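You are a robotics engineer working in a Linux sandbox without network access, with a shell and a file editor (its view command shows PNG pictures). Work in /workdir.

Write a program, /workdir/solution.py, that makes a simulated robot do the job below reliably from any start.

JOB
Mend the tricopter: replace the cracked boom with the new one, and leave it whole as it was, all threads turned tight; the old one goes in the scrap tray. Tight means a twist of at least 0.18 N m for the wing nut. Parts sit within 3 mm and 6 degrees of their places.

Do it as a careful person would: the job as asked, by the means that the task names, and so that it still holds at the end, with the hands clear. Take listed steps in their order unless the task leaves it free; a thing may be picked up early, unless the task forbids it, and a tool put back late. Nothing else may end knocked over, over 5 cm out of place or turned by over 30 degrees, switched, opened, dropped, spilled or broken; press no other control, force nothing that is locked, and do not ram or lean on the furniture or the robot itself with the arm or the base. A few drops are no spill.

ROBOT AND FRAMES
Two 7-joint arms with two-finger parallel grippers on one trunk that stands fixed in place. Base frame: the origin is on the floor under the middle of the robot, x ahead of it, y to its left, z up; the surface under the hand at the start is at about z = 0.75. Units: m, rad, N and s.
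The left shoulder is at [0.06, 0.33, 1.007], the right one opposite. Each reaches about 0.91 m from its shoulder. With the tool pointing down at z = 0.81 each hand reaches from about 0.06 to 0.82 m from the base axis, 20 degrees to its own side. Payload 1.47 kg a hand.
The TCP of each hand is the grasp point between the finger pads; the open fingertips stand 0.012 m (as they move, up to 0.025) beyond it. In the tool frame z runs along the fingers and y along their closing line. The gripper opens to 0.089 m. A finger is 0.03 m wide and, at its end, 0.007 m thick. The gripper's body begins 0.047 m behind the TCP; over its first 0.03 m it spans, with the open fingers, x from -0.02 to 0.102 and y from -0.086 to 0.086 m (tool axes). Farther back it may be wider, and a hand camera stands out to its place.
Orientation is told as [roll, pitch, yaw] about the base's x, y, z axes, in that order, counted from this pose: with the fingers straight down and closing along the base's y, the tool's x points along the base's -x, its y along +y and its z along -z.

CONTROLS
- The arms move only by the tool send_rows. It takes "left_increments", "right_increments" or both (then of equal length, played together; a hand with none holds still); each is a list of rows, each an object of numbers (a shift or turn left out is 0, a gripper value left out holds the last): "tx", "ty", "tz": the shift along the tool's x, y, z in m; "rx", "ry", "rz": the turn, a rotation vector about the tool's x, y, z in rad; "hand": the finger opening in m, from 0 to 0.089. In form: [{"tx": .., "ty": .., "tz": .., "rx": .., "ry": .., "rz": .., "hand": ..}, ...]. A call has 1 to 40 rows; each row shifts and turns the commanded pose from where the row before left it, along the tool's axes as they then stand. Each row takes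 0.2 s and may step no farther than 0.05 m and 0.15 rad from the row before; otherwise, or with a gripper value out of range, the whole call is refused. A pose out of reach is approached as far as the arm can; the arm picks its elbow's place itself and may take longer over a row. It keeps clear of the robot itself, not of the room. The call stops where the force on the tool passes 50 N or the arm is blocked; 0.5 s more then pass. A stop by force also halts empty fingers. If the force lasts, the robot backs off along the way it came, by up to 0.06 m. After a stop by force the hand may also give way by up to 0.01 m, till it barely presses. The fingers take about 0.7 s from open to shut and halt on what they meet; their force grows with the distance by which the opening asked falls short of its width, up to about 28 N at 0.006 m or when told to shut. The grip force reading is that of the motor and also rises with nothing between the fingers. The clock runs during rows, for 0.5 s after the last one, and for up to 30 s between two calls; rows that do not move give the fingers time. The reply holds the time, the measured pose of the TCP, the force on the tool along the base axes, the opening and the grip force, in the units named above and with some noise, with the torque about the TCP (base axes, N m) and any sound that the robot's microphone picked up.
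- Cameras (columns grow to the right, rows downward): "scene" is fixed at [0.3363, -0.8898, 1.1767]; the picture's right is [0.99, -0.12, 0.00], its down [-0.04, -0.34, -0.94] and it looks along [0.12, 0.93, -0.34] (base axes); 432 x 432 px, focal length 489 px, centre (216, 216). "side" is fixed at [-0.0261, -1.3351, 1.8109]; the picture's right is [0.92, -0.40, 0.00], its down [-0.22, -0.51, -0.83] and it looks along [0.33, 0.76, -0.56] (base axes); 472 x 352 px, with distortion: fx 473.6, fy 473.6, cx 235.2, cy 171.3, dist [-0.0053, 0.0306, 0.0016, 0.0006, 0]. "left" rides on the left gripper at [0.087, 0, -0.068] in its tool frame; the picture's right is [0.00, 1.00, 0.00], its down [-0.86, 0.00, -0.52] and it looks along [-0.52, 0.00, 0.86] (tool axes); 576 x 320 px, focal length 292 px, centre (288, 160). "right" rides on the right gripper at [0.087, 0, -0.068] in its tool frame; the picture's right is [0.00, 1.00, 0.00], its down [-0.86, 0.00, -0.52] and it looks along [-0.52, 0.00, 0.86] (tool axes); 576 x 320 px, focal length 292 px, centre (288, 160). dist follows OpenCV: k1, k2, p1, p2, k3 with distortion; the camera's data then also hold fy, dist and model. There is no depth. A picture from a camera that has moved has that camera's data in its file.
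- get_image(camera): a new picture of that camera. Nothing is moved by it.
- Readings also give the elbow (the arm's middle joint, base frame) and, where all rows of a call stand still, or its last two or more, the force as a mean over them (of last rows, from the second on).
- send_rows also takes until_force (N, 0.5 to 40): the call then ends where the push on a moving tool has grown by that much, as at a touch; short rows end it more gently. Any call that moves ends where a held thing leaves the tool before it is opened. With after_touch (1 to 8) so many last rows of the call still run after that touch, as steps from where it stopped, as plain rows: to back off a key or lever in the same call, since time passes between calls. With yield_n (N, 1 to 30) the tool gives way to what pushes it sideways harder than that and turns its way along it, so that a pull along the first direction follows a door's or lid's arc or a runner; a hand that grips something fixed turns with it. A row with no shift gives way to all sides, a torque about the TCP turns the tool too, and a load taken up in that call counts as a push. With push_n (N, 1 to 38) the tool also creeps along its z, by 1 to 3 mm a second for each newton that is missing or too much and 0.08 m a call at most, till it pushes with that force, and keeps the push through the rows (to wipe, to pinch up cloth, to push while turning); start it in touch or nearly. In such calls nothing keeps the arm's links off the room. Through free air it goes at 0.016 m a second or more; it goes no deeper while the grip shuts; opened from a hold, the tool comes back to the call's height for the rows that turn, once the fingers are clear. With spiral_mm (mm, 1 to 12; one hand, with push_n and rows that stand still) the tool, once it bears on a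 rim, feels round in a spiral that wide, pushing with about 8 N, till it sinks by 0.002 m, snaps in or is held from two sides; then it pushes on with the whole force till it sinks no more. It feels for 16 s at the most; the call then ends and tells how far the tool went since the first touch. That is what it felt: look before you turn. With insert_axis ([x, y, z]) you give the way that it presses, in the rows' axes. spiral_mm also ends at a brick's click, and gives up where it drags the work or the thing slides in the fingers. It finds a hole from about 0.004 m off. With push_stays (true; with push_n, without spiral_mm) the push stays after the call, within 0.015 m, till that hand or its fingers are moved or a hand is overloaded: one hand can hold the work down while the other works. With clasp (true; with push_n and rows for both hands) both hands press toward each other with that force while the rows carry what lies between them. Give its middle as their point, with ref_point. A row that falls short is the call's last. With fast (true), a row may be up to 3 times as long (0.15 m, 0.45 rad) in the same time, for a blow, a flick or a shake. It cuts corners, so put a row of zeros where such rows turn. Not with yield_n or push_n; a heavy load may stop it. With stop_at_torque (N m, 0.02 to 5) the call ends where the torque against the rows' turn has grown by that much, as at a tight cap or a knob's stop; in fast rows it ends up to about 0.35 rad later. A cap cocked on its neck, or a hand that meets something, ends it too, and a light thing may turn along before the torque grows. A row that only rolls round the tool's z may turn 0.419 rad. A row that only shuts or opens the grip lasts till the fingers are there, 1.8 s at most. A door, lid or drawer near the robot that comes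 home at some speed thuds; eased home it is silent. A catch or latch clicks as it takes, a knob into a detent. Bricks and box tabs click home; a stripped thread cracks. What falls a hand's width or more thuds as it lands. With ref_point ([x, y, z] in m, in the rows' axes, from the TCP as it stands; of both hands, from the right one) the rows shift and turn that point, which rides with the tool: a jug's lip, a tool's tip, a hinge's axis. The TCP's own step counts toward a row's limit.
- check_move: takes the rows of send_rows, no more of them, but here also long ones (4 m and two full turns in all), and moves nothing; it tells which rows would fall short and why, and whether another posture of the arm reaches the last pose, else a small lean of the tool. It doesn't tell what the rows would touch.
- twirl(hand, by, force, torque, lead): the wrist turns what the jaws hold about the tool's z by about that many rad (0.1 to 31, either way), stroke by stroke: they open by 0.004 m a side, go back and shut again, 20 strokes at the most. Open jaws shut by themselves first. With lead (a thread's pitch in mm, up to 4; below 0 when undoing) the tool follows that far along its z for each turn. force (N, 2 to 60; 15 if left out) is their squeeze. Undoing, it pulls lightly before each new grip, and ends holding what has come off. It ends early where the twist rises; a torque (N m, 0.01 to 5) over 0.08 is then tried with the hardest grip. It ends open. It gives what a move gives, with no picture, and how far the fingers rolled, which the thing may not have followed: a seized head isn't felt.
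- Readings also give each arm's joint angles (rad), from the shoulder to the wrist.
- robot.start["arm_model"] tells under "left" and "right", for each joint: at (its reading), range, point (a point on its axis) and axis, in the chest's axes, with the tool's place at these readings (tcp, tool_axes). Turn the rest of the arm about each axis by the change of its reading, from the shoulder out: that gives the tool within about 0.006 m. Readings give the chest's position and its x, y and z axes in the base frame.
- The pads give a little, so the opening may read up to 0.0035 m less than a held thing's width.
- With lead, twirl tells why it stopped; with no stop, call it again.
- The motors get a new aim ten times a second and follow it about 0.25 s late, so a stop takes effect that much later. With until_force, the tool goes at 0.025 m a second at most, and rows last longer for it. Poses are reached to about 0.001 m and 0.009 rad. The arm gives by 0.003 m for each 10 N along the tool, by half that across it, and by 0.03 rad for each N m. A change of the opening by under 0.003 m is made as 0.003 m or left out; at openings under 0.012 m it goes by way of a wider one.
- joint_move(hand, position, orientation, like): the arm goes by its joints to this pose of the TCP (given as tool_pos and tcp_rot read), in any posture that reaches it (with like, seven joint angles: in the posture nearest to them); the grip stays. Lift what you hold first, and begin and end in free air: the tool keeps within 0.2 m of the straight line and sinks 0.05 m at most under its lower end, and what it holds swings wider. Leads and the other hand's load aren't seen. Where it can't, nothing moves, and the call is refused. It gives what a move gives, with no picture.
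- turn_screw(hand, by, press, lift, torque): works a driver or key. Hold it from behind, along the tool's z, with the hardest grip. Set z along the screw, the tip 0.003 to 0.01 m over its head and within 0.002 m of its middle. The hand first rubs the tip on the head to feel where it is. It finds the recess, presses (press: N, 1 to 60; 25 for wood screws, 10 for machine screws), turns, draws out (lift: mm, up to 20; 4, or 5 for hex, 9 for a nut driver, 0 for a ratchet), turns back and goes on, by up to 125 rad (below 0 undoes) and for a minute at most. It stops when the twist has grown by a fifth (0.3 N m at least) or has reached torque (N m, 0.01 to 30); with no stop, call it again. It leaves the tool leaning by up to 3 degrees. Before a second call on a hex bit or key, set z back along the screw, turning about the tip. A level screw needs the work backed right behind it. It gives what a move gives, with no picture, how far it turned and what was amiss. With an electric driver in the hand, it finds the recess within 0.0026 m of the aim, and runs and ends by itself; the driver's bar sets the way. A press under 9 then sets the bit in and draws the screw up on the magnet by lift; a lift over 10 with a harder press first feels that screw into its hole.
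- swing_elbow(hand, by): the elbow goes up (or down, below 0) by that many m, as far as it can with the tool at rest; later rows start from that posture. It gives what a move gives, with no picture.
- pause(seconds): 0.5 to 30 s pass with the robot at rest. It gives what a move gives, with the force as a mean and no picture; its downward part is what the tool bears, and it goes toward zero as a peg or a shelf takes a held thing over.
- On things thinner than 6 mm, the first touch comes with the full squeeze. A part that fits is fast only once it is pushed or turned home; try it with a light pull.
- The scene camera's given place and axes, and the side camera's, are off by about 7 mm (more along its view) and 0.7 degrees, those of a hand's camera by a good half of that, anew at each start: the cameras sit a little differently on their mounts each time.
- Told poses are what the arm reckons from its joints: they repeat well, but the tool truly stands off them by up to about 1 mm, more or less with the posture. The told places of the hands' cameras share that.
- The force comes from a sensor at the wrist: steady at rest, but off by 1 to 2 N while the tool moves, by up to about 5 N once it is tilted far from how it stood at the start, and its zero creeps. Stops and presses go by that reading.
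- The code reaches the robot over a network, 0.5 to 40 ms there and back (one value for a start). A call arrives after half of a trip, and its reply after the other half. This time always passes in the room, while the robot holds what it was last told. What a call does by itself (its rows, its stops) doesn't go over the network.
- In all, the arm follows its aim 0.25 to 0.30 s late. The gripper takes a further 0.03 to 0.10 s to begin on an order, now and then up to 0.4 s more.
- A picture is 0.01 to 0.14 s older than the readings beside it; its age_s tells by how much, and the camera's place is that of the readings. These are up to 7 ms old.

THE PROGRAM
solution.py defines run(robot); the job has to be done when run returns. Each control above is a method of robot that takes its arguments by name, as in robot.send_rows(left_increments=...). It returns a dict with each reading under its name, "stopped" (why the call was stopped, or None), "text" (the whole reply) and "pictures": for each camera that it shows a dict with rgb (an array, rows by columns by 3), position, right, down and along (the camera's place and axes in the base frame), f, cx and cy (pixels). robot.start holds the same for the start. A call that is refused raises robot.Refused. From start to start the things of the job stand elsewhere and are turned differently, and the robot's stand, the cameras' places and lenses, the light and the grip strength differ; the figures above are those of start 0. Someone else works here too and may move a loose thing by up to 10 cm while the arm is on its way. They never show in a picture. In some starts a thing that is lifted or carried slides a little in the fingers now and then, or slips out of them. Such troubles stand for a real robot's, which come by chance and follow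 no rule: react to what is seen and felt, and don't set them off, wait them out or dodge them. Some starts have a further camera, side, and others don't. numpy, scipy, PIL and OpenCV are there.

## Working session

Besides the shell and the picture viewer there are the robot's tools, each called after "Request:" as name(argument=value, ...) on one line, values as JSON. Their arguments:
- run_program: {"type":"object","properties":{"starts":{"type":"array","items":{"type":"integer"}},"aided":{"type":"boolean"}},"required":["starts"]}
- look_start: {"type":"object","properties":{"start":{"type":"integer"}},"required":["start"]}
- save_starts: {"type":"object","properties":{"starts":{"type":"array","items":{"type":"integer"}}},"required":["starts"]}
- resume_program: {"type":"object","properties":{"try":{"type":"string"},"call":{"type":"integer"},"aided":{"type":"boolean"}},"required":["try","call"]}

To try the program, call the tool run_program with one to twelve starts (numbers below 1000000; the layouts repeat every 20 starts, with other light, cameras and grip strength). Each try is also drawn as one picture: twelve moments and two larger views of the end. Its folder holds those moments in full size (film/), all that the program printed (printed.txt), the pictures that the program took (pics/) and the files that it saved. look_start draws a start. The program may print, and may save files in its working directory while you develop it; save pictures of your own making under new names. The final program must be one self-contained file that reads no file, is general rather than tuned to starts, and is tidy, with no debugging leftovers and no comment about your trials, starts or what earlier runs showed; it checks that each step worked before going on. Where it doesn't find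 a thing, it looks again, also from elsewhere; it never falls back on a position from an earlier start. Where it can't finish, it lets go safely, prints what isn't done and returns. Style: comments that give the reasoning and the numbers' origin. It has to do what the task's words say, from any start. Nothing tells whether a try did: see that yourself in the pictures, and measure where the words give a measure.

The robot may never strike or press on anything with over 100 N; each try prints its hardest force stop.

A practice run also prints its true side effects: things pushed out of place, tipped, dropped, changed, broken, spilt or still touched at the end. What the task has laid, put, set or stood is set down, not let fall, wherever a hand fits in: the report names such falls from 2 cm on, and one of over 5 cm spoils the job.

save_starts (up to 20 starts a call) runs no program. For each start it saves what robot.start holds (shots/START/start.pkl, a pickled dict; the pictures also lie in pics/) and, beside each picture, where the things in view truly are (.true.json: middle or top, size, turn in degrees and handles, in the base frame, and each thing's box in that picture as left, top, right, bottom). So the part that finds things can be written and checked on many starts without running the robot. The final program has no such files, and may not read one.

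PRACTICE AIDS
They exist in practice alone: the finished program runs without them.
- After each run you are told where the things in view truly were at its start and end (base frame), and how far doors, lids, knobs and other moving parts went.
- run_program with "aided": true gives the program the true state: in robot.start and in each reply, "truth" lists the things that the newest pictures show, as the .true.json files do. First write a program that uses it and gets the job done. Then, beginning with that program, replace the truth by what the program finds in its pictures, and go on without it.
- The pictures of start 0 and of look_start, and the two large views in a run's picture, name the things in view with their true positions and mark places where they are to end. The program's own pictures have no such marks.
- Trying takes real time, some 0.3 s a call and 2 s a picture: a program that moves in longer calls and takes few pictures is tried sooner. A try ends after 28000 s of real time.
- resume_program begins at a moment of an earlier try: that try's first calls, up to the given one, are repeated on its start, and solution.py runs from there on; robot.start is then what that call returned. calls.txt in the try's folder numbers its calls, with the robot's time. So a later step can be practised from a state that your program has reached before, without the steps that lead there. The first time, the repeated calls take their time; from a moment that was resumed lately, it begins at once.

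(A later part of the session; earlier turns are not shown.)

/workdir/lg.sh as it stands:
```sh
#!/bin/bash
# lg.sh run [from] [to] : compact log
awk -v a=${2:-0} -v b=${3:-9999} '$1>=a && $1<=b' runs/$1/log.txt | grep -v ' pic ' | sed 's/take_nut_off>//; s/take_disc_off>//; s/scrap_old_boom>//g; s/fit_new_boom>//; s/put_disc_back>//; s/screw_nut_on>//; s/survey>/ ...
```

Request:
run_program(starts=[62,63,64,65,66,68,69,70,71,72,73,74], aided=true)

```text
start 62: the program ran to its end; ended at 504 s after 346 calls; force stops 0; side effects: none; picture: runs/050_start62/film.png
truly, at the start (base frame, m): tricopter hub middle [0.476, -0.065, 0.769], turned -107.0 degrees; boom middle [0.585, -0.264, 0.774], turned 135.0 degrees; boom middle [0.58, -0.097, 0.774], turned -17.0 degrees; boom middle [0.486, 0.004, 0.774], turned 103.0 degrees; clamp disc middle [0.504, -0.074, 0.774], turned -107.0 degrees; wing nut middle [0.504, -0.074, 0.791], turned -107.0 degrees; cracked boom middle [0.446, -0.128, 0.774], turned -137.0 degrees; tri scrap top [0.609, 0.187, 0.754], turned -100.0 degrees; scrap tray middle [0.609, 0.187, 0.765], turned -100.0 degrees
truly, at the end (base frame, m): tricopter hub middle [0.474, -0.066, 0.769], turned -107.0 degrees; boom middle [0.444, -0.129, 0.774], turned -136.0 degrees; boom middle [0.578, -0.098, 0.774], turned -16.0 degrees; boom middle [0.485, 0.003, 0.774], turned 101.0 degrees; clamp disc middle [0.502, -0.075, 0.774], turned -106.0 degrees; wing nut middle [0.502, -0.075, 0.791], turned -90.0 degrees; cracked boom middle [0.61, 0.185, 0.778], turned 79.0 degrees; tri scrap top [0.61, 0.187, 0.754], turned -100.0 degrees
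Trying again: it slipped out of the fingers (injected)
The tricopter is mended.

start 63: the program ran to its end; ended at 526 s after 351 calls; force stops 0; side effects: none; picture: runs/050_start63/film.png
truly, at the start (base frame, m): tricopter hub middle [0.51, -0.155, 0.769], turned -102.0 degrees; boom middle [0.641, -0.018, 0.774], turned 154.0 degrees; boom middle [0.616, -0.177, 0.774], turned -12.0 degrees; boom middle [0.514, -0.086, 0.774], turned 108.0 degrees; clamp disc middle [0.539, -0.161, 0.774], turned -102.0 degrees; wing nut middle [0.539, -0.161, 0.791], turned -102.0 degrees; cracked boom middle [0.486, -0.22, 0.774], turned -132.0 degrees; tri scrap top [0.732, 0.245, 0.754], turned -112.0 degrees; scrap tray middle [0.732, 0.245, 0.765], turned -112.0 degrees
truly, at the end (base frame, m): tricopter hub middle [0.511, -0.158, 0.769], turned -102.0 degrees; boom middle [0.487, -0.223, 0.774], turned -130.0 degrees; boom middle [0.617, -0.179, 0.774], turned -10.0 degrees; boom middle [0.514, -0.088, 0.774], turned 108.0 degrees; clamp disc middle [0.539, -0.164, 0.774], turned -101.0 degrees; wing nut middle [0.54, -0.164, 0.791], turned -96.0 degrees; cracked boom middle [0.736, 0.247, 0.778], turned -112.0 degrees; tri scrap top [0.733, 0.245, 0.754], turned -112.0 degrees; receiver card middle [0.602, -0.635, 0.775], turned 180.0 degrees; receiver card middle [0.602, -0.673, 0.775], turned 180.0 degrees; receiver card middle [0.602, -0.711, 0.775], turned 180.0 degrees
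Trying again: it slipped out of the fingers (injected)
The tricopter is mended.

start 64: the program ran to its end; ended at 1151 s after 850 calls; force stops 0; side effects: none; picture: runs/050_start64/film.png
truly, at the start (base frame, m): tricopter hub middle [0.543, -0.132, 0.769], turned -144.0 degrees; boom middle [0.673, -0.412, 0.774], turned 113.0 degrees; boom middle [0.608, -0.22, 0.774], turned -54.0 degrees; boom middle [0.593, -0.083, 0.774], turned 66.0 degrees; clamp disc middle [0.561, -0.156, 0.774], turned -144.0 degrees; wing nut middle [0.561, -0.156, 0.791], turned -144.0 degrees; cracked boom middle [0.482, -0.164, 0.774], turned -174.0 degrees; tri scrap top [0.525, 0.119, 0.754], turned -92.0 degrees; scrap tray middle [0.525, 0.119, 0.765], turned -92.0 degrees
truly, at the end (base frame, m): tricopter hub middle [0.543, -0.133, 0.769], turned -143.0 degrees; boom middle [0.535, -0.234, 0.768], turned 176.0 degrees; boom middle [0.608, -0.22, 0.774], turned -53.0 degrees; boom middle [0.592, -0.084, 0.774], turned 66.0 degrees; clamp disc middle [0.375, -0.3, 0.756], turned -144.0 degrees; wing nut middle [0.472, -0.355, 0.761], turned 177.0 degrees; cracked boom middle [0.525, 0.118, 0.778], turned -93.0 degrees; tri scrap top [0.525, 0.119, 0.754], turned -92.0 degrees
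Trying again: it slipped out of the fingers (injected)
Trying again: the new boom could not be gripped
Trying again: the new boom could not be gripped
Trying again: the new boom could not be gripped
Trying again: the new boom could not be gripped
Trying again: the new boom could not be gripped
Trying again: the new boom could not be gripped
Trying again: the new boom could not be gripped
Trying again: the new boom could not be gripped
Trying again: the new boom could not be gripped
Not done: fit the new boom; put the clamp disc back; screw the wing nut on; turn the clamp disc as it was; tighten the wing nut; check the tricopter

start 65: the program ran to its end; ended at 604 s after 418 calls; force stops 0; side effects: none; picture: runs/050_start65/film.png
truly, at the start (base frame, m): tricopter hub middle [0.428, -0.039, 0.769], turned -90.0 degrees; boom middle [0.591, -0.405, 0.774], turned -139.0 degrees; boom middle [0.537, -0.039, 0.774], turned 0.0 degrees; boom middle [0.417, 0.03, 0.774], turned 120.0 degrees; clamp disc middle [0.457, -0.039, 0.774], turned -90.0 degrees; wing nut middle [0.457, -0.039, 0.791], turned -90.0 degrees; cracked boom middle [0.417, -0.108, 0.774], turned -120.0 degrees; tri scrap top [0.617, 0.16, 0.754], turned 137.0 degrees; scrap tray middle [0.617, 0.16, 0.765], turned 137.0 degrees
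truly, at the end (base frame, m): tricopter hub middle [0.429, -0.035, 0.769], turned -88.0 degrees; boom middle [0.42, -0.104, 0.774], turned -119.0 degrees; boom middle [0.538, -0.034, 0.774], turned 0.0 degrees; boom middle [0.418, 0.033, 0.774], turned 121.0 degrees; clamp disc middle [0.458, -0.035, 0.774], turned -88.0 degrees; wing nut middle [0.458, -0.035, 0.791], turned 92.0 degrees; cracked boom middle [0.617, 0.158, 0.778], turned 138.0 degrees; tri scrap top [0.617, 0.16, 0.754], turned 137.0 degrees; receiver card middle [0.602, -0.635, 0.775], turned 180.0 degrees; receiver card middle [0.602, -0.673, 0.775], turned 180.0 degrees; receiver card middle [0.602, -0.711, 0.775], turned 180.0 degrees
Trying again: it slipped out of the fingers (injected)
The tricopter is mended.

start 66: the program ran to its end; ended at 586 s after 377 calls; force stops 0; side effects: none; picture: runs/050_start66/film.png
truly, at the start (base frame, m): tricopter hub middle [0.563, -0.224, 0.769], turned -142.0 degrees; boom middle [0.695, -0.467, 0.774], turned 128.0 degrees; boom middle [0.629, -0.31, 0.774], turned -52.0 degrees; boom middle [0.611, -0.174, 0.774], turned 68.0 degrees; clamp disc middle [0.581, -0.247, 0.774], turned -142.0 degrees; wing nut middle [0.581, -0.247, 0.791], turned -142.0 degrees; cracked boom middle [0.502, -0.258, 0.774], turned -172.0 degrees; tri scrap top [0.485, 0.076, 0.754], turned -126.0 degrees; scrap tray middle [0.485, 0.076, 0.765], turned -126.0 degrees
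truly, at the end (base frame, m): tricopter hub middle [0.562, -0.221, 0.769], turned -142.0 degrees; boom middle [0.502, -0.256, 0.774], turned -171.0 degrees; boom middle [0.629, -0.307, 0.774], turned -52.0 degrees; boom middle [0.611, -0.17, 0.774], turned 66.0 degrees; clamp disc middle [0.58, -0.244, 0.774], turned -143.0 degrees; wing nut middle [0.58, -0.244, 0.791], turned -105.0 degrees; cracked boom middle [0.475, 0.083, 0.765], turned -129.0 degrees; tri scrap top [0.482, 0.076, 0.754], turned -127.0 degrees
Trying again: it slipped out of the fingers (injected)
Trying again: the part slipped out of the fingers
The tricopter is mended.

start 68: the program ran to its end; ended at 693 s after 456 calls; force stops 0; side effects: none; picture: runs/050_start68/film.png
truly, at the start (base frame, m): tricopter hub middle [0.553, -0.086, 0.769], turned -63.0 degrees; boom middle [0.555, -0.423, 0.774], turned 5.0 degrees; boom middle [0.65, -0.036, 0.774], turned 27.0 degrees; boom middle [0.512, -0.03, 0.774], turned 147.0 degrees; clamp disc middle [0.579, -0.073, 0.774], turned -63.0 degrees; wing nut middle [0.579, -0.073, 0.791], turned -63.0 degrees; cracked boom middle [0.576, -0.152, 0.774], turned -93.0 degrees; tri scrap top [0.646, 0.136, 0.754], turned -90.0 degrees; scrap tray middle [0.646, 0.136, 0.765], turned -90.0 degrees
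truly, at the end (base frame, m): tricopter hub middle [0.554, -0.087, 0.769], turned -63.0 degrees; boom middle [0.576, -0.153, 0.774], turned -93.0 degrees; boom middle [0.651, -0.037, 0.774], turned 28.0 degrees; boom middle [0.514, -0.03, 0.774], turned 147.0 degrees; clamp disc middle [0.581, -0.074, 0.774], turned -62.0 degrees; wing nut middle [0.581, -0.074, 0.791], turned 78.0 degrees; cracked boom middle [0.643, 0.128, 0.778], turned 90.0 degrees; tri scrap top [0.646, 0.136, 0.754], turned -90.0 degrees
Trying again: it slipped out of the fingers (injected)
Trying again: the new boom is not in its seat
The tricopter is mended.

start 69: the program ran to its end; ended at 569 s after 380 calls; force stops 0; side effects: none; picture: runs/050_start69/film.png
truly, at the start (base frame, m): tricopter hub middle [0.449, -0.024, 0.769], turned -33.0 degrees; boom middle [0.699, -0.203, 0.774], turned -5.0 degrees; boom middle [0.509, 0.067, 0.774], turned 57.0 degrees; boom middle [0.386, 0.005, 0.774], turned 177.0 degrees; clamp disc middle [0.465, 0.0, 0.774], turned -33.0 degrees; wing nut middle [0.465, 0.0, 0.791], turned -33.0 degrees; cracked boom middle [0.501, -0.071, 0.774], turned -63.0 degrees; tri scrap top [0.67, 0.256, 0.754], turned -60.0 degrees; scrap tray middle [0.67, 0.256, 0.765], turned -60.0 degrees
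truly, at the end (base frame, m): tricopter hub middle [0.446, -0.023, 0.769], turned -35.0 degrees; boom middle [0.498, -0.071, 0.774], turned -63.0 degrees; boom middle [0.508, 0.066, 0.774], turned 55.0 degrees; boom middle [0.383, 0.006, 0.774], turned 177.0 degrees; clamp disc middle [0.462, 0.0, 0.774], turned -34.0 degrees; wing nut middle [0.463, 0.001, 0.791], turned -80.0 degrees; cracked boom middle [0.67, 0.255, 0.778], turned 119.0 degrees; tri scrap top [0.67, 0.256, 0.754], turned -60.0 degrees; receiver card middle [0.602, -0.635, 0.775], turned -180.0 degrees; receiver card middle [0.602, -0.673, 0.775], turned -180.0 degrees; receiver card middle [0.602, -0.711, 0.775], turned -180.0 degrees
Trying again: it slipped out of the fingers (injected)
The tricopter is mended.

start 70: the program ran to its end; ended at 534 s after 363 calls; force stops 0; side effects: none; picture: runs/050_start70/film.png
truly, at the start (base frame, m): tricopter hub middle [0.617, -0.194, 0.769], turned -119.0 degrees; boom middle [0.597, -0.444, 0.774], turned 134.0 degrees; boom middle [0.713, -0.247, 0.774], turned -29.0 degrees; boom middle [0.641, -0.129, 0.774], turned 91.0 degrees; clamp disc middle [0.643, -0.208, 0.774], turned -119.0 degrees; wing nut middle [0.643, -0.208, 0.791], turned -119.0 degrees; cracked boom middle [0.575, -0.25, 0.774], turned -149.0 degrees; tri scrap top [0.632, 0.067, 0.754], turned -54.0 degrees; scrap tray middle [0.632, 0.067, 0.765], turned -54.0 degrees
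truly, at the end (base frame, m): tricopter hub middle [0.621, -0.195, 0.769], turned -119.0 degrees; boom middle [0.579, -0.251, 0.774], turned -148.0 degrees; boom middle [0.716, -0.247, 0.774], turned -29.0 degrees; boom middle [0.643, -0.129, 0.774], turned 93.0 degrees; clamp disc middle [0.646, -0.208, 0.774], turned -119.0 degrees; wing nut middle [0.646, -0.209, 0.791], turned -111.0 degrees; cracked boom middle [0.63, 0.066, 0.778], turned 126.0 degrees; tri scrap top [0.632, 0.067, 0.754], turned -54.0 degrees
Trying again: it slipped out of the fingers (injected)
The tricopter is mended.

start 71: the program ran to its end; ended at 774 s after 503 calls; force stops 0; side effects: none; picture: runs/050_start71/film.png
truly, at the start (base frame, m): tricopter hub middle [0.684, -0.109, 0.769], turned -48.0 degrees; boom middle [0.521, -0.454, 0.774], turned -11.0 degrees; boom middle [0.765, -0.036, 0.774], turned 42.0 degrees; boom middle [0.63, -0.064, 0.774], turned 162.0 degrees; clamp disc middle [0.705, -0.089, 0.774], turned -48.0 degrees; wing nut middle [0.705, -0.089, 0.791], turned -48.0 degrees; cracked boom middle [0.722, -0.167, 0.774], turned -78.0 degrees; tri scrap top [0.666, 0.182, 0.754], turned -68.0 degrees; scrap tray middle [0.666, 0.182, 0.765], turned -68.0 degrees
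truly, at the end (base frame, m): tricopter hub middle [0.683, -0.107, 0.769], turned -48.0 degrees; boom middle [0.722, -0.165, 0.774], turned -76.0 degrees; boom middle [0.764, -0.035, 0.774], turned 41.0 degrees; boom middle [0.629, -0.063, 0.774], turned 162.0 degrees; clamp disc middle [0.705, -0.088, 0.774], turned 12.0 degrees; wing nut middle [0.705, -0.087, 0.791], turned 82.0 degrees; cracked boom middle [0.68, 0.184, 0.765], turned 110.0 degrees; tri scrap top [0.666, 0.182, 0.754], turned -68.0 degrees
Trying again: the arm was stopped: stopped (left hand): the arm was blocked; the commanded pose is now the measured one
Trying again: the arm was stopped: stopped (left hand): the arm was blocked (forearm on something outside); the commanded pose is now the measured one
Trying again: it slipped out of the fingers (injected)
Trying again: the part slipped out of the fingers
Trying again: the clamp disc stood high on the booms
While clearing the hands: the part slipped out of the fingers
Trying again: the clamp disc had been moved
Trying again: the clamp disc stood high on the booms
The tricopter is mended.

start 72: the program ran to its end; ended at 1429 s after 829 calls; force stops 0; side effects: none; picture: runs/050_start72/film.png
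truly, at the start (base frame, m): tricopter hub middle [0.578, -0.093, 0.769], turned -28.0 degrees; boom middle [0.379, -0.285, 0.774], turned -21.0 degrees; boom middle [0.629, 0.003, 0.774], turned 62.0 degrees; boom middle [0.512, -0.07, 0.774], turned -178.0 degrees; clamp disc middle [0.592, -0.067, 0.774], turned -28.0 degrees; wing nut middle [0.592, -0.067, 0.791], turned -28.0 degrees; cracked boom middle [0.634, -0.134, 0.774], turned -58.0 degrees; tri scrap top [0.453, 0.18, 0.754], turned -95.0 degrees; scrap tray middle [0.453, 0.18, 0.765], turned -95.0 degrees
truly, at the end (base frame, m): tricopter hub middle [0.578, -0.094, 0.769], turned -27.0 degrees; boom middle [0.636, -0.134, 0.774], turned -57.0 degrees; boom middle [0.628, 0.003, 0.774], turned 63.0 degrees; boom middle [0.512, -0.071, 0.774], turned -178.0 degrees; clamp disc middle [0.592, -0.068, 0.774], turned -26.0 degrees; wing nut middle [0.638, -0.293, 0.761], turned -37.0 degrees; cracked boom middle [0.453, 0.18, 0.778], turned -95.0 degrees; tri scrap top [0.453, 0.18, 0.754], turned -95.0 degrees; receiver card middle [0.552, -0.685, 0.775], turned 180.0 degrees; receiver card middle [0.552, -0.723, 0.775], turned 180.0 degrees; receiver card middle [0.552, -0.761, 0.775], turned 180.0 degrees
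Trying again: the part slipped out of the fingers
Trying again: it slipped out of the fingers (injected)
Trying again: the part slipped out of the fingers
Trying again: the new boom is not in its seat
While clearing the hands: the part slipped out of the fingers
Trying again: the new boom had been moved
Trying again: the wing nut will not stand
Trying again: the wing nut will not stand
Trying again: the part slipped out of the fingers
Trying again: the part slipped out of the fingers
Trying again: the part slipped out of the fingers
Trying again: the part slipped out of the fingers
Trying again: the part slipped out of the fingers
Trying again: the wing nut will not stand
Trying again: the wing nut will not stand
Trying again: the part slipped out of the fingers
Not done: screw the wing nut on; turn the clamp disc as it was; tighten the wing nut; check the tricopter

start 73: the program ran to its end; ended at 652 s after 510 calls; force stops 0; side effects: none; picture: runs/050_start73/film.png
truly, at the start (base frame, m): tricopter hub middle [0.399, -0.08, 0.769], turned -110.0 degrees; boom middle [0.664, -0.027, 0.774], turned 157.0 degrees; boom middle [0.501, -0.118, 0.774], turned -20.0 degrees; boom middle [0.413, -0.012, 0.774], turned 100.0 degrees; clamp disc middle [0.427, -0.091, 0.774], turned -110.0 degrees; wing nut middle [0.427, -0.091, 0.791], turned -110.0 degrees; cracked boom middle [0.366, -0.141, 0.774], turned -140.0 degrees; tri scrap top [0.637, 0.197, 0.754], turned -66.0 degrees; scrap tray middle [0.637, 0.197, 0.765], turned -66.0 degrees
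truly, at the end (base frame, m): tricopter hub middle [0.398, -0.074, 0.769], turned -110.0 degrees; boom middle [0.366, -0.137, 0.774], turned -138.0 degrees; boom middle [0.5, -0.113, 0.774], turned -21.0 degrees; boom middle [0.412, -0.007, 0.774], turned 100.0 degrees; clamp disc middle [0.426, -0.084, 0.774], turned -110.0 degrees; wing nut middle [0.426, -0.085, 0.791], turned -87.0 degrees; cracked boom middle [0.639, 0.195, 0.778], turned 113.0 degrees; tri scrap top [0.637, 0.197, 0.754], turned -66.0 degrees; receiver card middle [0.552, -0.585, 0.775], turned 180.0 degrees; receiver card middle [0.552, -0.623, 0.775], turned 180.0 degrees; receiver card middle [0.552, -0.661, 0.775], turned 180.0 degrees; card holder middle [0.552, -0.665, 0.757], turned -90.0 degrees; timer cover middle [0.649, -0.645, 0.769], turned -87.0 degrees
Trying again: the part slipped out of the fingers
Trying again: it slipped out of the fingers (injected)
Trying again: the new boom is not in its seat
The tricopter is mended.

start 74: the program ran to its end; ended at 574 s after 379 calls; force stops 0; side effects: none; picture: runs/050_start74/film.png
truly, at the start (base frame, m): tricopter hub middle [0.577, -0.171, 0.769], turned -122.0 degrees; boom middle [0.601, -0.395, 0.774], turned -14.0 degrees; boom middle [0.669, -0.229, 0.774], turned -32.0 degrees; boom middle [0.604, -0.107, 0.774], turned 88.0 degrees; clamp disc middle [0.601, -0.187, 0.774], turned -122.0 degrees; wing nut middle [0.601, -0.187, 0.791], turned -122.0 degrees; cracked boom middle [0.531, -0.224, 0.774], turned -152.0 degrees; tri scrap top [0.638, 0.18, 0.754], turned -77.0 degrees; scrap tray middle [0.638, 0.18, 0.765], turned -77.0 degrees
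truly, at the end (base frame, m): tricopter hub middle [0.577, -0.169, 0.769], turned -122.0 degrees; boom middle [0.532, -0.223, 0.774], turned -150.0 degrees; boom middle [0.669, -0.228, 0.774], turned -33.0 degrees; boom middle [0.605, -0.106, 0.774], turned 88.0 degrees; clamp disc middle [0.602, -0.185, 0.774], turned -122.0 degrees; wing nut middle [0.601, -0.185, 0.791], turned -114.0 degrees; cracked boom middle [0.649, 0.189, 0.765], turned 102.0 degrees; tri scrap top [0.638, 0.18, 0.754], turned -77.0 degrees
Trying again: it slipped out of the fingers (injected)
The tricopter is mended.
```

```bash
cd /workdir; grep -n "blocked" runs/050_start71/log.txt | cut -c1-120; W=210 ./lg.sh 050_start71 40 75
```

```text
1:  1     2 l joint feel_table>withdraw [0.5358, 0.3094, 1.0931] E [0.1299, 0.4969, 1.243] [ 1.7  -0.7  -1.22  1.77 -0.6
2:  1     2 PRINT Trying again: the arm was stopped: stopped (left hand): the arm was blocked; the commanded pose is now
3:  4     6 l joint feel_table>withdraw [0.5319, 0.3081, 1.0996] E [0.122, 0.489, 1.2509] [ 1.65 -0.65 -1.2   1.77 -0.56
4:  4     6 PRINT Trying again: the arm was stopped: stopped (left hand): the arm was blocked (forearm on something outs
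 40 49 hub [ 0.7054 -0.0891 0.7501] -78.1 err [-0.7 0. ] -0.1 tilt 0 z [0.75,0.788]
 41 51 r unscrew>pinch_nut 8 p [0.7049,-0.0893,0.8166] y 2.3 q7 1.087 F [-0.3,0.0,-0.2] T 0.02 g 0.0453 
 42 52 r unscrew>pinch_nut 1 p [0.7058,-0.0897,0.8181] y 2.301 q7 1.089 F [-0.1,0.0,-0.3] T 0.01 g 0.0453 
 43 54 r unscrew>pinch_nut 4 p [0.7057,-0.0897,0.8178] y 2.301 q7 1.089 F [-0.08,-0.02,-0.31] T 0.01 g 0.0453 
 44 55 r unscrew>pinch_nut 1 p [0.7056,-0.0897,0.8178] y 2.299 q7 1.089 F [-0.24,-0.02,-0.28] T 0.01 g 0.0039 
 45 56 r unscrew>bear 5 p [0.7054,-0.0899,0.8178] y 2.298 q7 1.086 F [1.55,-0.94,7.88] T 0.02 g 0.0039 
 46 58 r unscrew>bear 4 p [0.7055,-0.0898,0.8178] y 2.298 q7 1.086 F [-3.02,-1.9,12.57] T 0.01 g 0.0039 
 47 59 r unscrew>bear 4 p [0.7054,-0.0899,0.8178] y 2.299 q7 1.086 F [-0.78,-0.92,13.1] T 0.01 g 0.0039 
 48 62 r unscrew 12 p [0.7045,-0.0887,0.8181] y -1.335 q7 -1.365 F [-1.7,-0.1,13.2] T -0.02 g 0.0039 
 49 65 r unscrew>regrip 12 p [0.7057,-0.0894,0.8175] y 1.808 q7 1.552 F [0.1,0.0,-0.1] T 0.01 g 0.0449 
 51 66 r unscrew>regrip 1 p [0.7046,-0.0889,0.8178] y 1.813 q7 1.548 F [-0.1,0.0,-0.2] T 0.01 g 0.0449 
 52 67 r unscrew>regrip 1 p [0.7045,-0.0889,0.8178] y 1.813 q7 1.548 F [-0.08,0.02,-0.11] T -0.01 g 0.0039 
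 53 70 r unscrew 10 p [0.7044,-0.0899,0.8175] y -1.333 q7 -1.361 F [-2.7,-1.5,13.9] T -0.03 g 0.0039 
 54 73 r unscrew>regrip 12 p [0.7046,-0.0893,0.8183] y 1.805 q7 1.56 F [-0.1,-0.1,-0.3] T 0.0 g 0.0449 
 55 74 r unscrew>regrip 1 p [0.7043,-0.0888,0.8185] y 1.81 q7 1.557 F [-0.02,0.02,-0.15] T -0.02 g 0.0039 
 56 77 r unscrew 10 p [0.7043,-0.0897,0.8186] y -1.335 q7 -1.368 F [-2.7,-0.6,13.6] T -0.03 g 0.0039 
 57 80 r unscrew>regrip 12 p [0.7043,-0.0887,0.8191] y 1.812 q7 1.562 F [0.2,0.3,-0.1] T 0.02 g 0.0449 
 58 82 r unscrew>regrip 1 p [0.7046,-0.0891,0.8189] y 1.81 q7 1.562 F [-0.05,0.01,-0.14] T -0.01 g 0.0039 
 59 84 r unscrew 10 p [0.7045,-0.0894,0.819] y -1.33 q7 -1.368 F [-1.1,0.3,13.1] T -0.03 g 0.0039 
 60 88 r unscrew>regrip 12 p [0.7044,-0.0889,0.819] y 1.813 q7 1.562 F [-0.2,0.0,0.0] T 0.01 g 0.0449 
 62 88 r unscrew>regrip 1 p [0.7046,-0.0889,0.8194] y 1.812 q7 1.564 F [-0.1,-0.1,0.0] T 0.02 g 0.0449 
 63 90 r unscrew>regrip 1 p [0.7046,-0.0889,0.8194] y 1.812 q7 1.564 F [-0.07,-0.06,-0.09] T 0.01 g 0.0039 
 64 92 r unscrew 10 p [0.7047,-0.0895,0.8196] y -1.331 q7 -1.353 F [-1.7,0.6,13.4] T -0.02 g 0.0039 
 65 96 r unscrew>regrip 12 p [0.7047,-0.0891,0.8199] y 1.81 q7 1.567 F [-0.3,0.0,-0.1] T 0.0 g 0.0449 
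 66 97 r unscrew>regrip 1 p [0.7047,-0.0894,0.8199] y 1.808 q7 1.569 F [-0.13,0.07,-0.11] T 0.0 g 0.0039 
 67 100 r unscrew 10 p [0.7045,-0.0891,0.8203] y -1.337 q7 -1.346 F [-2.1,-0.1,13.3] T -0.03 g 0.0039 
 68 103 r unscrew>regrip 12 p [0.7045,-0.0888,0.8207] y 1.806 q7 1.583 F [-0.2,0.0,-0.1] T 0.01 g 0.0449 
 69 104 r unscrew>regrip 1 p [0.705,-0.0896,0.8204] y 1.806 q7 1.583 F [-0.23,-0.22,-0.13] T 0.0 g 0.0039 
 70 107 r unscrew 10 p [0.7044,-0.0889,0.8205] y -1.328 q7 -1.353 F [-1.5,0.3,13.3] T -0.02 g 0.0039 
 71 110 r unscrew>regrip 12 p [0.7049,-0.0887,0.8213] y 1.808 q7 1.583 F [0.0,-0.2,0.2] T 0.01 g 0.0449 
 73 111 r unscrew>regrip 1 p [0.7053,-0.0901,0.8206] y 1.812 q7 1.576 F [-0.3,-0.1,-0.1] T 0.01 g 0.0449 
 74 112 r unscrew>regrip 1 p [0.7054,-0.0899,0.8202] y 1.81 q7 1.581 F [-0.12,-0.29,-0.1] T 0.01 g 0.0039 
 75 115 r unscrew 10 p [0.7041,-0.0875,0.8203] y -1.33 q7 -1.335 F [-1.5,2.0,12.7] T -0.03 g 0.0039 
```

View /workdir/runs/050_start71/film.png

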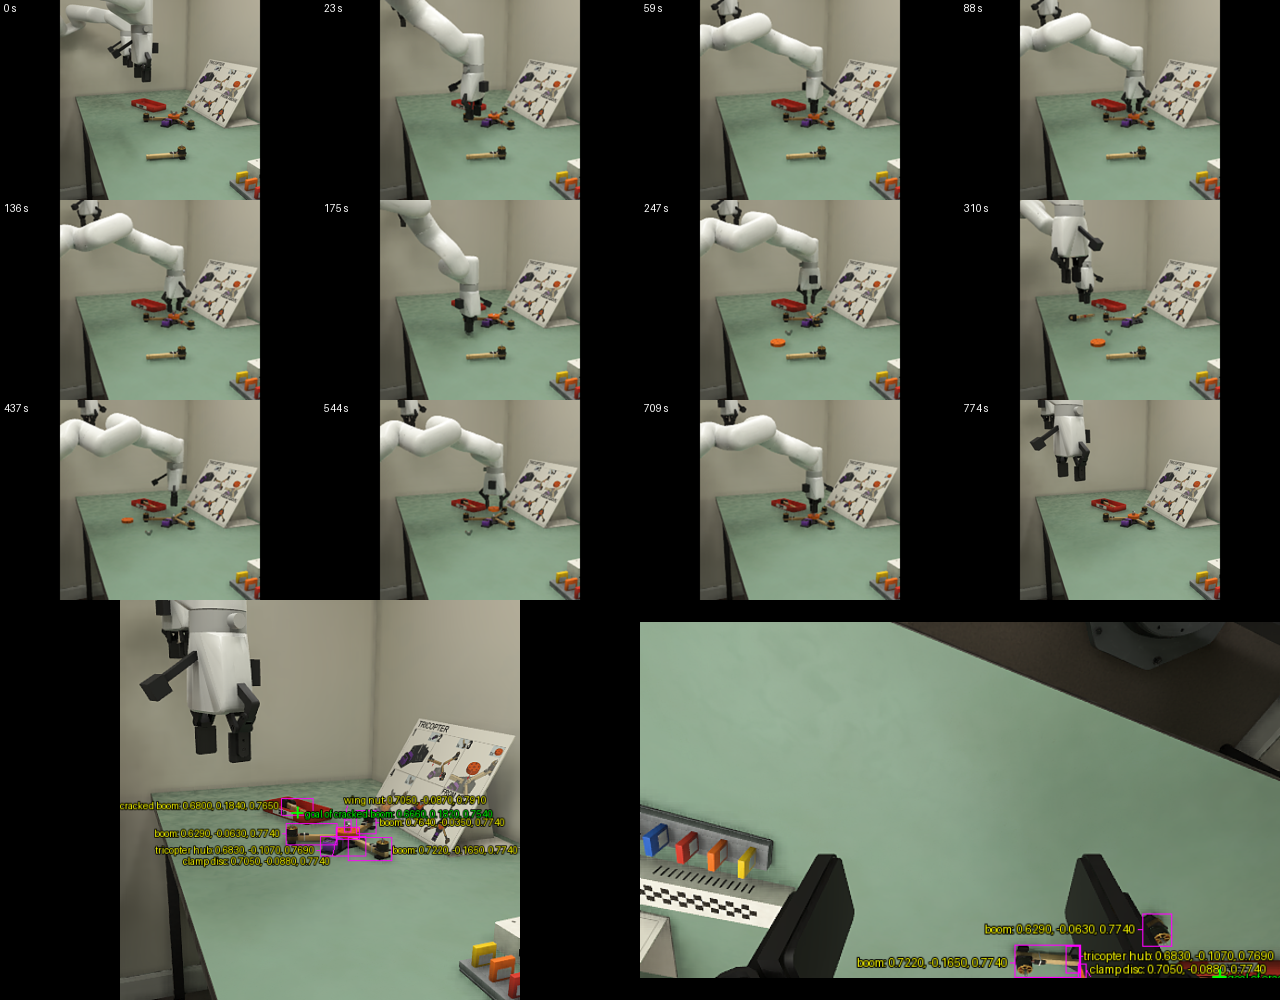

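```bash
cd /workdir && ls && wc -l see.py arm.py job.py && cat arm.py
```

```text
__pycache__
a1.py
a10.py
a11.py
a12.py
a13.py
a14.py
a15.py
a16.py
a17.py
a2.py
a20.py
a21.py
a22.py
a23.py
a24.py
a25.py
a26.py
a27.py
a28.py
a3.py
a4.py
a5.py
a6.py
a7.py
a8.py
a9.py
arm.py
arm_v3.py
arm_v5.py
arm_v6.py
arm_v7.py
arm_v8.py
build.sh
cmp.py
cs.py
data.py
dev.py
e1.py
e10.py
e11.py
e12.py
e13.py
e14.py
e15.py
e16.py
e2.py
e3.py
e4.py
e5.py
e6.py
e7.py
e8.py
e9.py
ed.py
h.py
inj.py
job.py
job_v1.py
job_v2.py
job_v3.py
job_v5.py
job_v6.py
job_v7.py
job_v8.py
lay.py
lg.sh
lib0.py
lst.py
m1.py
mk.py
mont.py
p0.py
p1.py
p2.py
p3.py
pics
rect.py
reg.py
runs
see.py
see_old.py
see_v1.py
see_v2.py
see_v3.py
see_v4.py
see_v5.py
see_v6.py
see_v7.py
see_v8.py
shots
sm.sh
solution.py
start0
t1.py
t10.py
t2.py
t3.py
t4.py
t5.py
t6.py
t7.py
t8.py
t9.py
v
v1.py
v2.py
v3.py
w1.py
x1.py
x2.py
x3.py
   874 see.py
   240 arm.py
  1073 job.py
  2187 total


# ================================================================ the arms

class Mishap(Exception):
    """A step went wrong. It can be begun again after a new look."""


ROW_KEYS = ('tx', 'ty', 'tz', 'rx', 'ry', 'rz')

# From the robot's arm model: the two long links; the angles by which the offset elbow bends each of them; and how
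# much nearer to the shoulder, and how much higher, the wrist lies than the TCP of a hand that points down.
UPPER_ARM, FOREARM = 0.298, 0.351
UPPER_BEND, FORE_BEND = 0.177, 0.211
WRIST_OUT, WRIST_UP = 0.076, 0.247


def enclosed(a, b, opposite):
    """The angle between the sides a and b of a triangle."""
    return math.acos(np.clip((a * a + b * b - opposite * opposite) / (2 * a * b), -1, 1))


class Arm:
    """One arm with its hand and camera. Its pose is as last measured, its aim as last commanded.

    "Wrist" is the angle of the last joint, which rolls the hand. With the elbow up, it is 0 where the camera looks
    back at the shoulder, and it ends at 3.05 either way.
    """

    def __init__(self, robot, side):
        start = robot.start
        self.robot, self.side = robot, side
        self.sign = 1 if side == 'left' else -1
        self.shoulder = start['chest position'] + start['arm_model'][side]['point'][0] @ np.array(start['chest axes'])
        self.mount = np.zeros(6)            # the camera's error, once it has been measured
        self.width = None                   # of what the fingers hold
        self.resting = side == 'right'      # out of the other arm's way; the left hand starts over the work
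        self.stuck = False
        self.read(start)
        self.aim = self.pose

    def read(self, reply):
        side = self.side
        roll, pitch, yaw = reply[side + '_tcp_rot']
        self.pose = frame(reply[side + '_tool_pos'], yaw, pitch, roll)
        self.force = np.array(reply.get(side + '_mean force', reply[side + '_wrist_force']))
        self.twist = reply[side + '_wrist_torque'][2]
        self.gap = reply[side + '_finger_gap']
        self.joints = reply[side + '_joint angles']
        self.wrist = self.joints[6]

    def look(self):
        """A new view. Brightness varies from picture to picture, so an overexposed one is taken up to three times."""
        views = []
        while not views or (len(views) < 3 and views[-1].washed_out > 0.04):
            views.append(View(self.robot.get_image(camera=self.side)['pictures'][self.side], self.mount, self.gap))
        return min(views, key=lambda view: view.washed_out)

    # ---------------------------------------------------------------- what the arm can reach

    def bearing(self, p):
        return math.atan2(p[1] - self.shoulder[1], p[0] - self.shoulder[0])

    def wrist_at(self, p, yaw):
        return wrap(self.sign * (yaw - self.bearing(p)) - math.pi)

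    def yaw_for(self, p, wrist):
        return self.bearing(p) + self.sign * (wrist + math.pi)

    def nearest_yaw(self, T, period, wrist):
        """Of the yaws that are alike for a part with this period, the one that needs about this wrist angle."""
        wanted = self.yaw_for(origin(T), wrist)
        return wanted + wrap(yaw_of(T) - wanted, period)

    def reach(self, z):
        """How far from the shoulder a hand that points down gets at height z."""
        return WRIST_OUT + math.sqrt((UPPER_ARM + FOREARM) ** 2 - (z + WRIST_UP - self.shoulder[2]) ** 2)

    def in_reach(self, p, spare=0.02):
        """The point p, drawn toward the shoulder as far as need be, but no nearer than the arm folds with ease."""
        out = np.clip(apart(p, self.shoulder), 0.25, self.reach(p[2]) - spare)
        return at(self.shoulder + out * heading(self.bearing(p)), p[2])

    # ---------------------------------------------------------------- rows

    def row(self, shift=(0, 0, 0), turn=(0, 0, 0)):
        """One row, given in the hand's axes. The aim follows it, rounded as the robot rounds it."""
        shift, turn = np.round(shift, 4), np.round(turn, 4)
        step = frame(shift)
        step[:3, :3] = Rotation.from_rotvec(turn).as_matrix()
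        self.aim = self.aim @ step
        return dict(zip(ROW_KEYS, map(float, [*FLIP @ shift, *FLIP @ turn])))

    def line(self, goal, step=0.04, turn=None):
        """Rows straight to the goal, within the limit of 0.15 rad each; turn gives the way round, if not the short."""
        start, first = origin(self.aim), angles(self.aim)
        shift, change = origin(goal) - start, wrap(angles(goal) - first)
        change[2] = change[2] if turn is None else turn
        n = max(1, math.ceil(max(np.linalg.norm(shift) / step, np.linalg.norm(change) / 0.14)))
        rows = []
        for t in np.arange(1, n + 1) / n:
            ahead = relative(self.aim, frame(start + t * shift, *(first + t * change)[::-1]))
            rows.append(self.row(origin(ahead), Rotation.from_matrix(ahead[:3, :3]).as_rotvec()))
        return rows

    def toward(self, p, step=0.007):
        """Rows that shift the hand to p without turning it."""
        return self.line(self.by(p - origin(self.aim)), step)

    def spin(self, angle, step=0.4):
        """Rows that only roll the hand, which may be 0.419 rad each."""
        n = math.ceil(abs(angle) / step)
        return [self.row(turn=(0, 0, angle / n)) for _ in range(n)]

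    def by(self, shift):
        return shifted(self.aim, shift)

    def play(self, rows, **how):
        """Send rows, 40 to a call, and tell why they were stopped. Fingers that have closed further are empty."""
        for i in range(0, len(rows), 40):
            reply = self.robot.send_rows(**{self.side + '_increments': rows[i:i + 40]}, **how)
            self.read(reply)
            if reply['stopped']:
                self.aim = self.pose
                break
        if self.width is not None and self.gap < self.width - 0.003:
            self.width = None
            raise Mishap('the part slipped out of the fingers')
        return reply['stopped']

    # ---------------------------------------------------------------- moves

    def winding(self, goal):
        """The turn to the goal's yaw that leaves the wrist farthest from its ends.

        Where even that comes near an end, the arm may make up for it with its elbow, so the robot is asked.
        """
        short = wrap(yaw_of(goal) - yaw_of(self.aim))
        swing = self.bearing(origin(goal)) - self.bearing(origin(self.aim))

        def end(turn):
            return abs(self.wrist + self.sign * (turn - swing))
        turns = [short + k * 2 * math.pi for k in (0, -1, 1)]
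        if min(map(end, turns)) > 2.6:
            aim = self.aim
            for turn in sorted((t for t in turns if end(t) < 3.7), key=lambda t: end(t) + 0.1 * abs(t)):
                rows, self.aim = self.line(goal, 0.05, turn), aim
                if len(rows) <= 40 and \
                        'every row is in reach' in self.robot.check_move(**{self.side + '_increments': rows})['text']:
                    return turn
        return min(turns, key=end)

    def twisted(self):
        """Has the arm drifted a quarter turn from the plain posture, in which its turning joints are near 0?"""
        return self.stuck or abs(self.joints[0]) > 1.7 or abs(self.joints[2]) > 1.5 or abs(self.joints[4]) > 1.5

    def lift_elbow(self):
        self.read(self.robot.swing_elbow(hand=self.side, by=0.3))

    def swing(self, goal, lean=0.0):
        """Go by the joints into the plain posture: elbow up, the arm in one upright plane (or leaning by so much)."""
        p, (roll, pitch, yaw) = origin(goal), angles(goal)
        out, up = apart(p, self.shoulder) - WRIST_OUT, p[2] + WRIST_UP - self.shoulder[2]
        span = math.hypot(out, up)
        shoulder = math.atan2(out, up) - enclosed(UPPER_ARM, span, FOREARM) - UPPER_BEND
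        elbow = math.pi + UPPER_BEND + FORE_BEND - enclosed(UPPER_ARM, FOREARM, span)
        like = [-self.sign * self.bearing(p) - lean, shoulder, lean, elbow, 0, math.pi - shoulder - elbow,
                self.wrist_at(p, yaw)]
        reply = self.robot.joint_move(hand=self.side, position=p.tolist(), orientation=[roll, pitch, yaw], like=like)
        self.read(reply)
        self.aim, self.stuck = self.pose, False
        if reply['stopped']:
            raise Mishap('the arm was stopped: ' + reply['stopped'])

    def go(self, goal, step=0.04, gap=None, exact=False, **how):
        """Go straight to the goal and check that the hand is there; if exact, take out the last millimetre too.

        The elbow sinks on long moves, where it costs reach and might meet the room, so it is raised after them.
        """
        for _ in range(3):
            far = apart(origin(goal), origin(self.aim)) > 0.08 or turn_between(goal, self.aim) > 0.6
            rows = self.line(goal, step, self.winding(goal))
            if gap is not None:
                rows[0]['hand'] = gap
            stop = self.play(rows, **how)
            if stop:
                raise Mishap('the hand was stopped: ' + stop)
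            miss, skew = np.linalg.norm(origin(goal) - origin(self.pose)), turn_between(goal, self.pose)
            if miss > 0.004 or skew > 0.04:             # four times what the robot promises
                self.lift_elbow()
                self.aim = self.pose
                continue
            if far:
                self.lift_elbow()
            if exact and (np.linalg.norm(origin(goal) - origin(self.pose)) > 0.0007 or skew > 0.008):
                self.aim = self.pose
                self.play(self.line(goal))
            return
        self.stuck = True
        raise Mishap('the %s hand cannot reach there' % self.side)

    def rise(self, z, step=0.02):
        """Go up to z. Higher up the arm reaches less far, so a stretched arm also draws in."""
        if z > self.aim[2, 3] + 0.001:
            self.go(self.by(self.in_reach(at(origin(self.aim), z), 0.003) - origin(self.aim)), step)

    def lower(self, z, force=3.0, slow=0.012):
        """Go down to z, the last stretch by 1 mm a row; True if it ended at a touch. 3 N is just over the noise."""
        rows = self.line(raised(self.aim, z + slow), 0.005) if self.aim[2, 3] > z + slow + 0.001 else []
        rows += self.line(raised(self.aim, z), 0.001)
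        return self.play(rows, until_force=force) is not None

    def rest(self):
        """The force on the hand, as a mean over rows that stand still."""
        self.play([{}] * 4)
        return self.force

    # ---------------------------------------------------------------- fingers

    def shut(self, width):
        """Squeeze a thing of this width. The full force takes 6 mm less than that, and the pads give 3.5 mm more."""
        self.play([{'hand': max(0.0, width - 0.011)}])

    def confirm(self, width):
        if abs(self.gap - width) > 0.003:
            raise Mishap('the fingers closed on %.0f mm instead of %.0f' % (1000 * self.gap, 1000 * width))
        self.width = self.gap

    def grip(self, width):
        self.shut(width)
        self.confirm(width)

    def close_in(self):
        """Close in the smallest steps, which lets a part in an odd pose settle between the pads; True if caught."""
        self.play([{'hand': float(gap)} for gap in np.arange(self.gap - 0.0035, 0.013, -0.0035)] + [{'hand': 0.0}])
        return self.gap > 0.002

    def release(self, gap):
        self.width = None
        self.play([{'hand': gap}])
```

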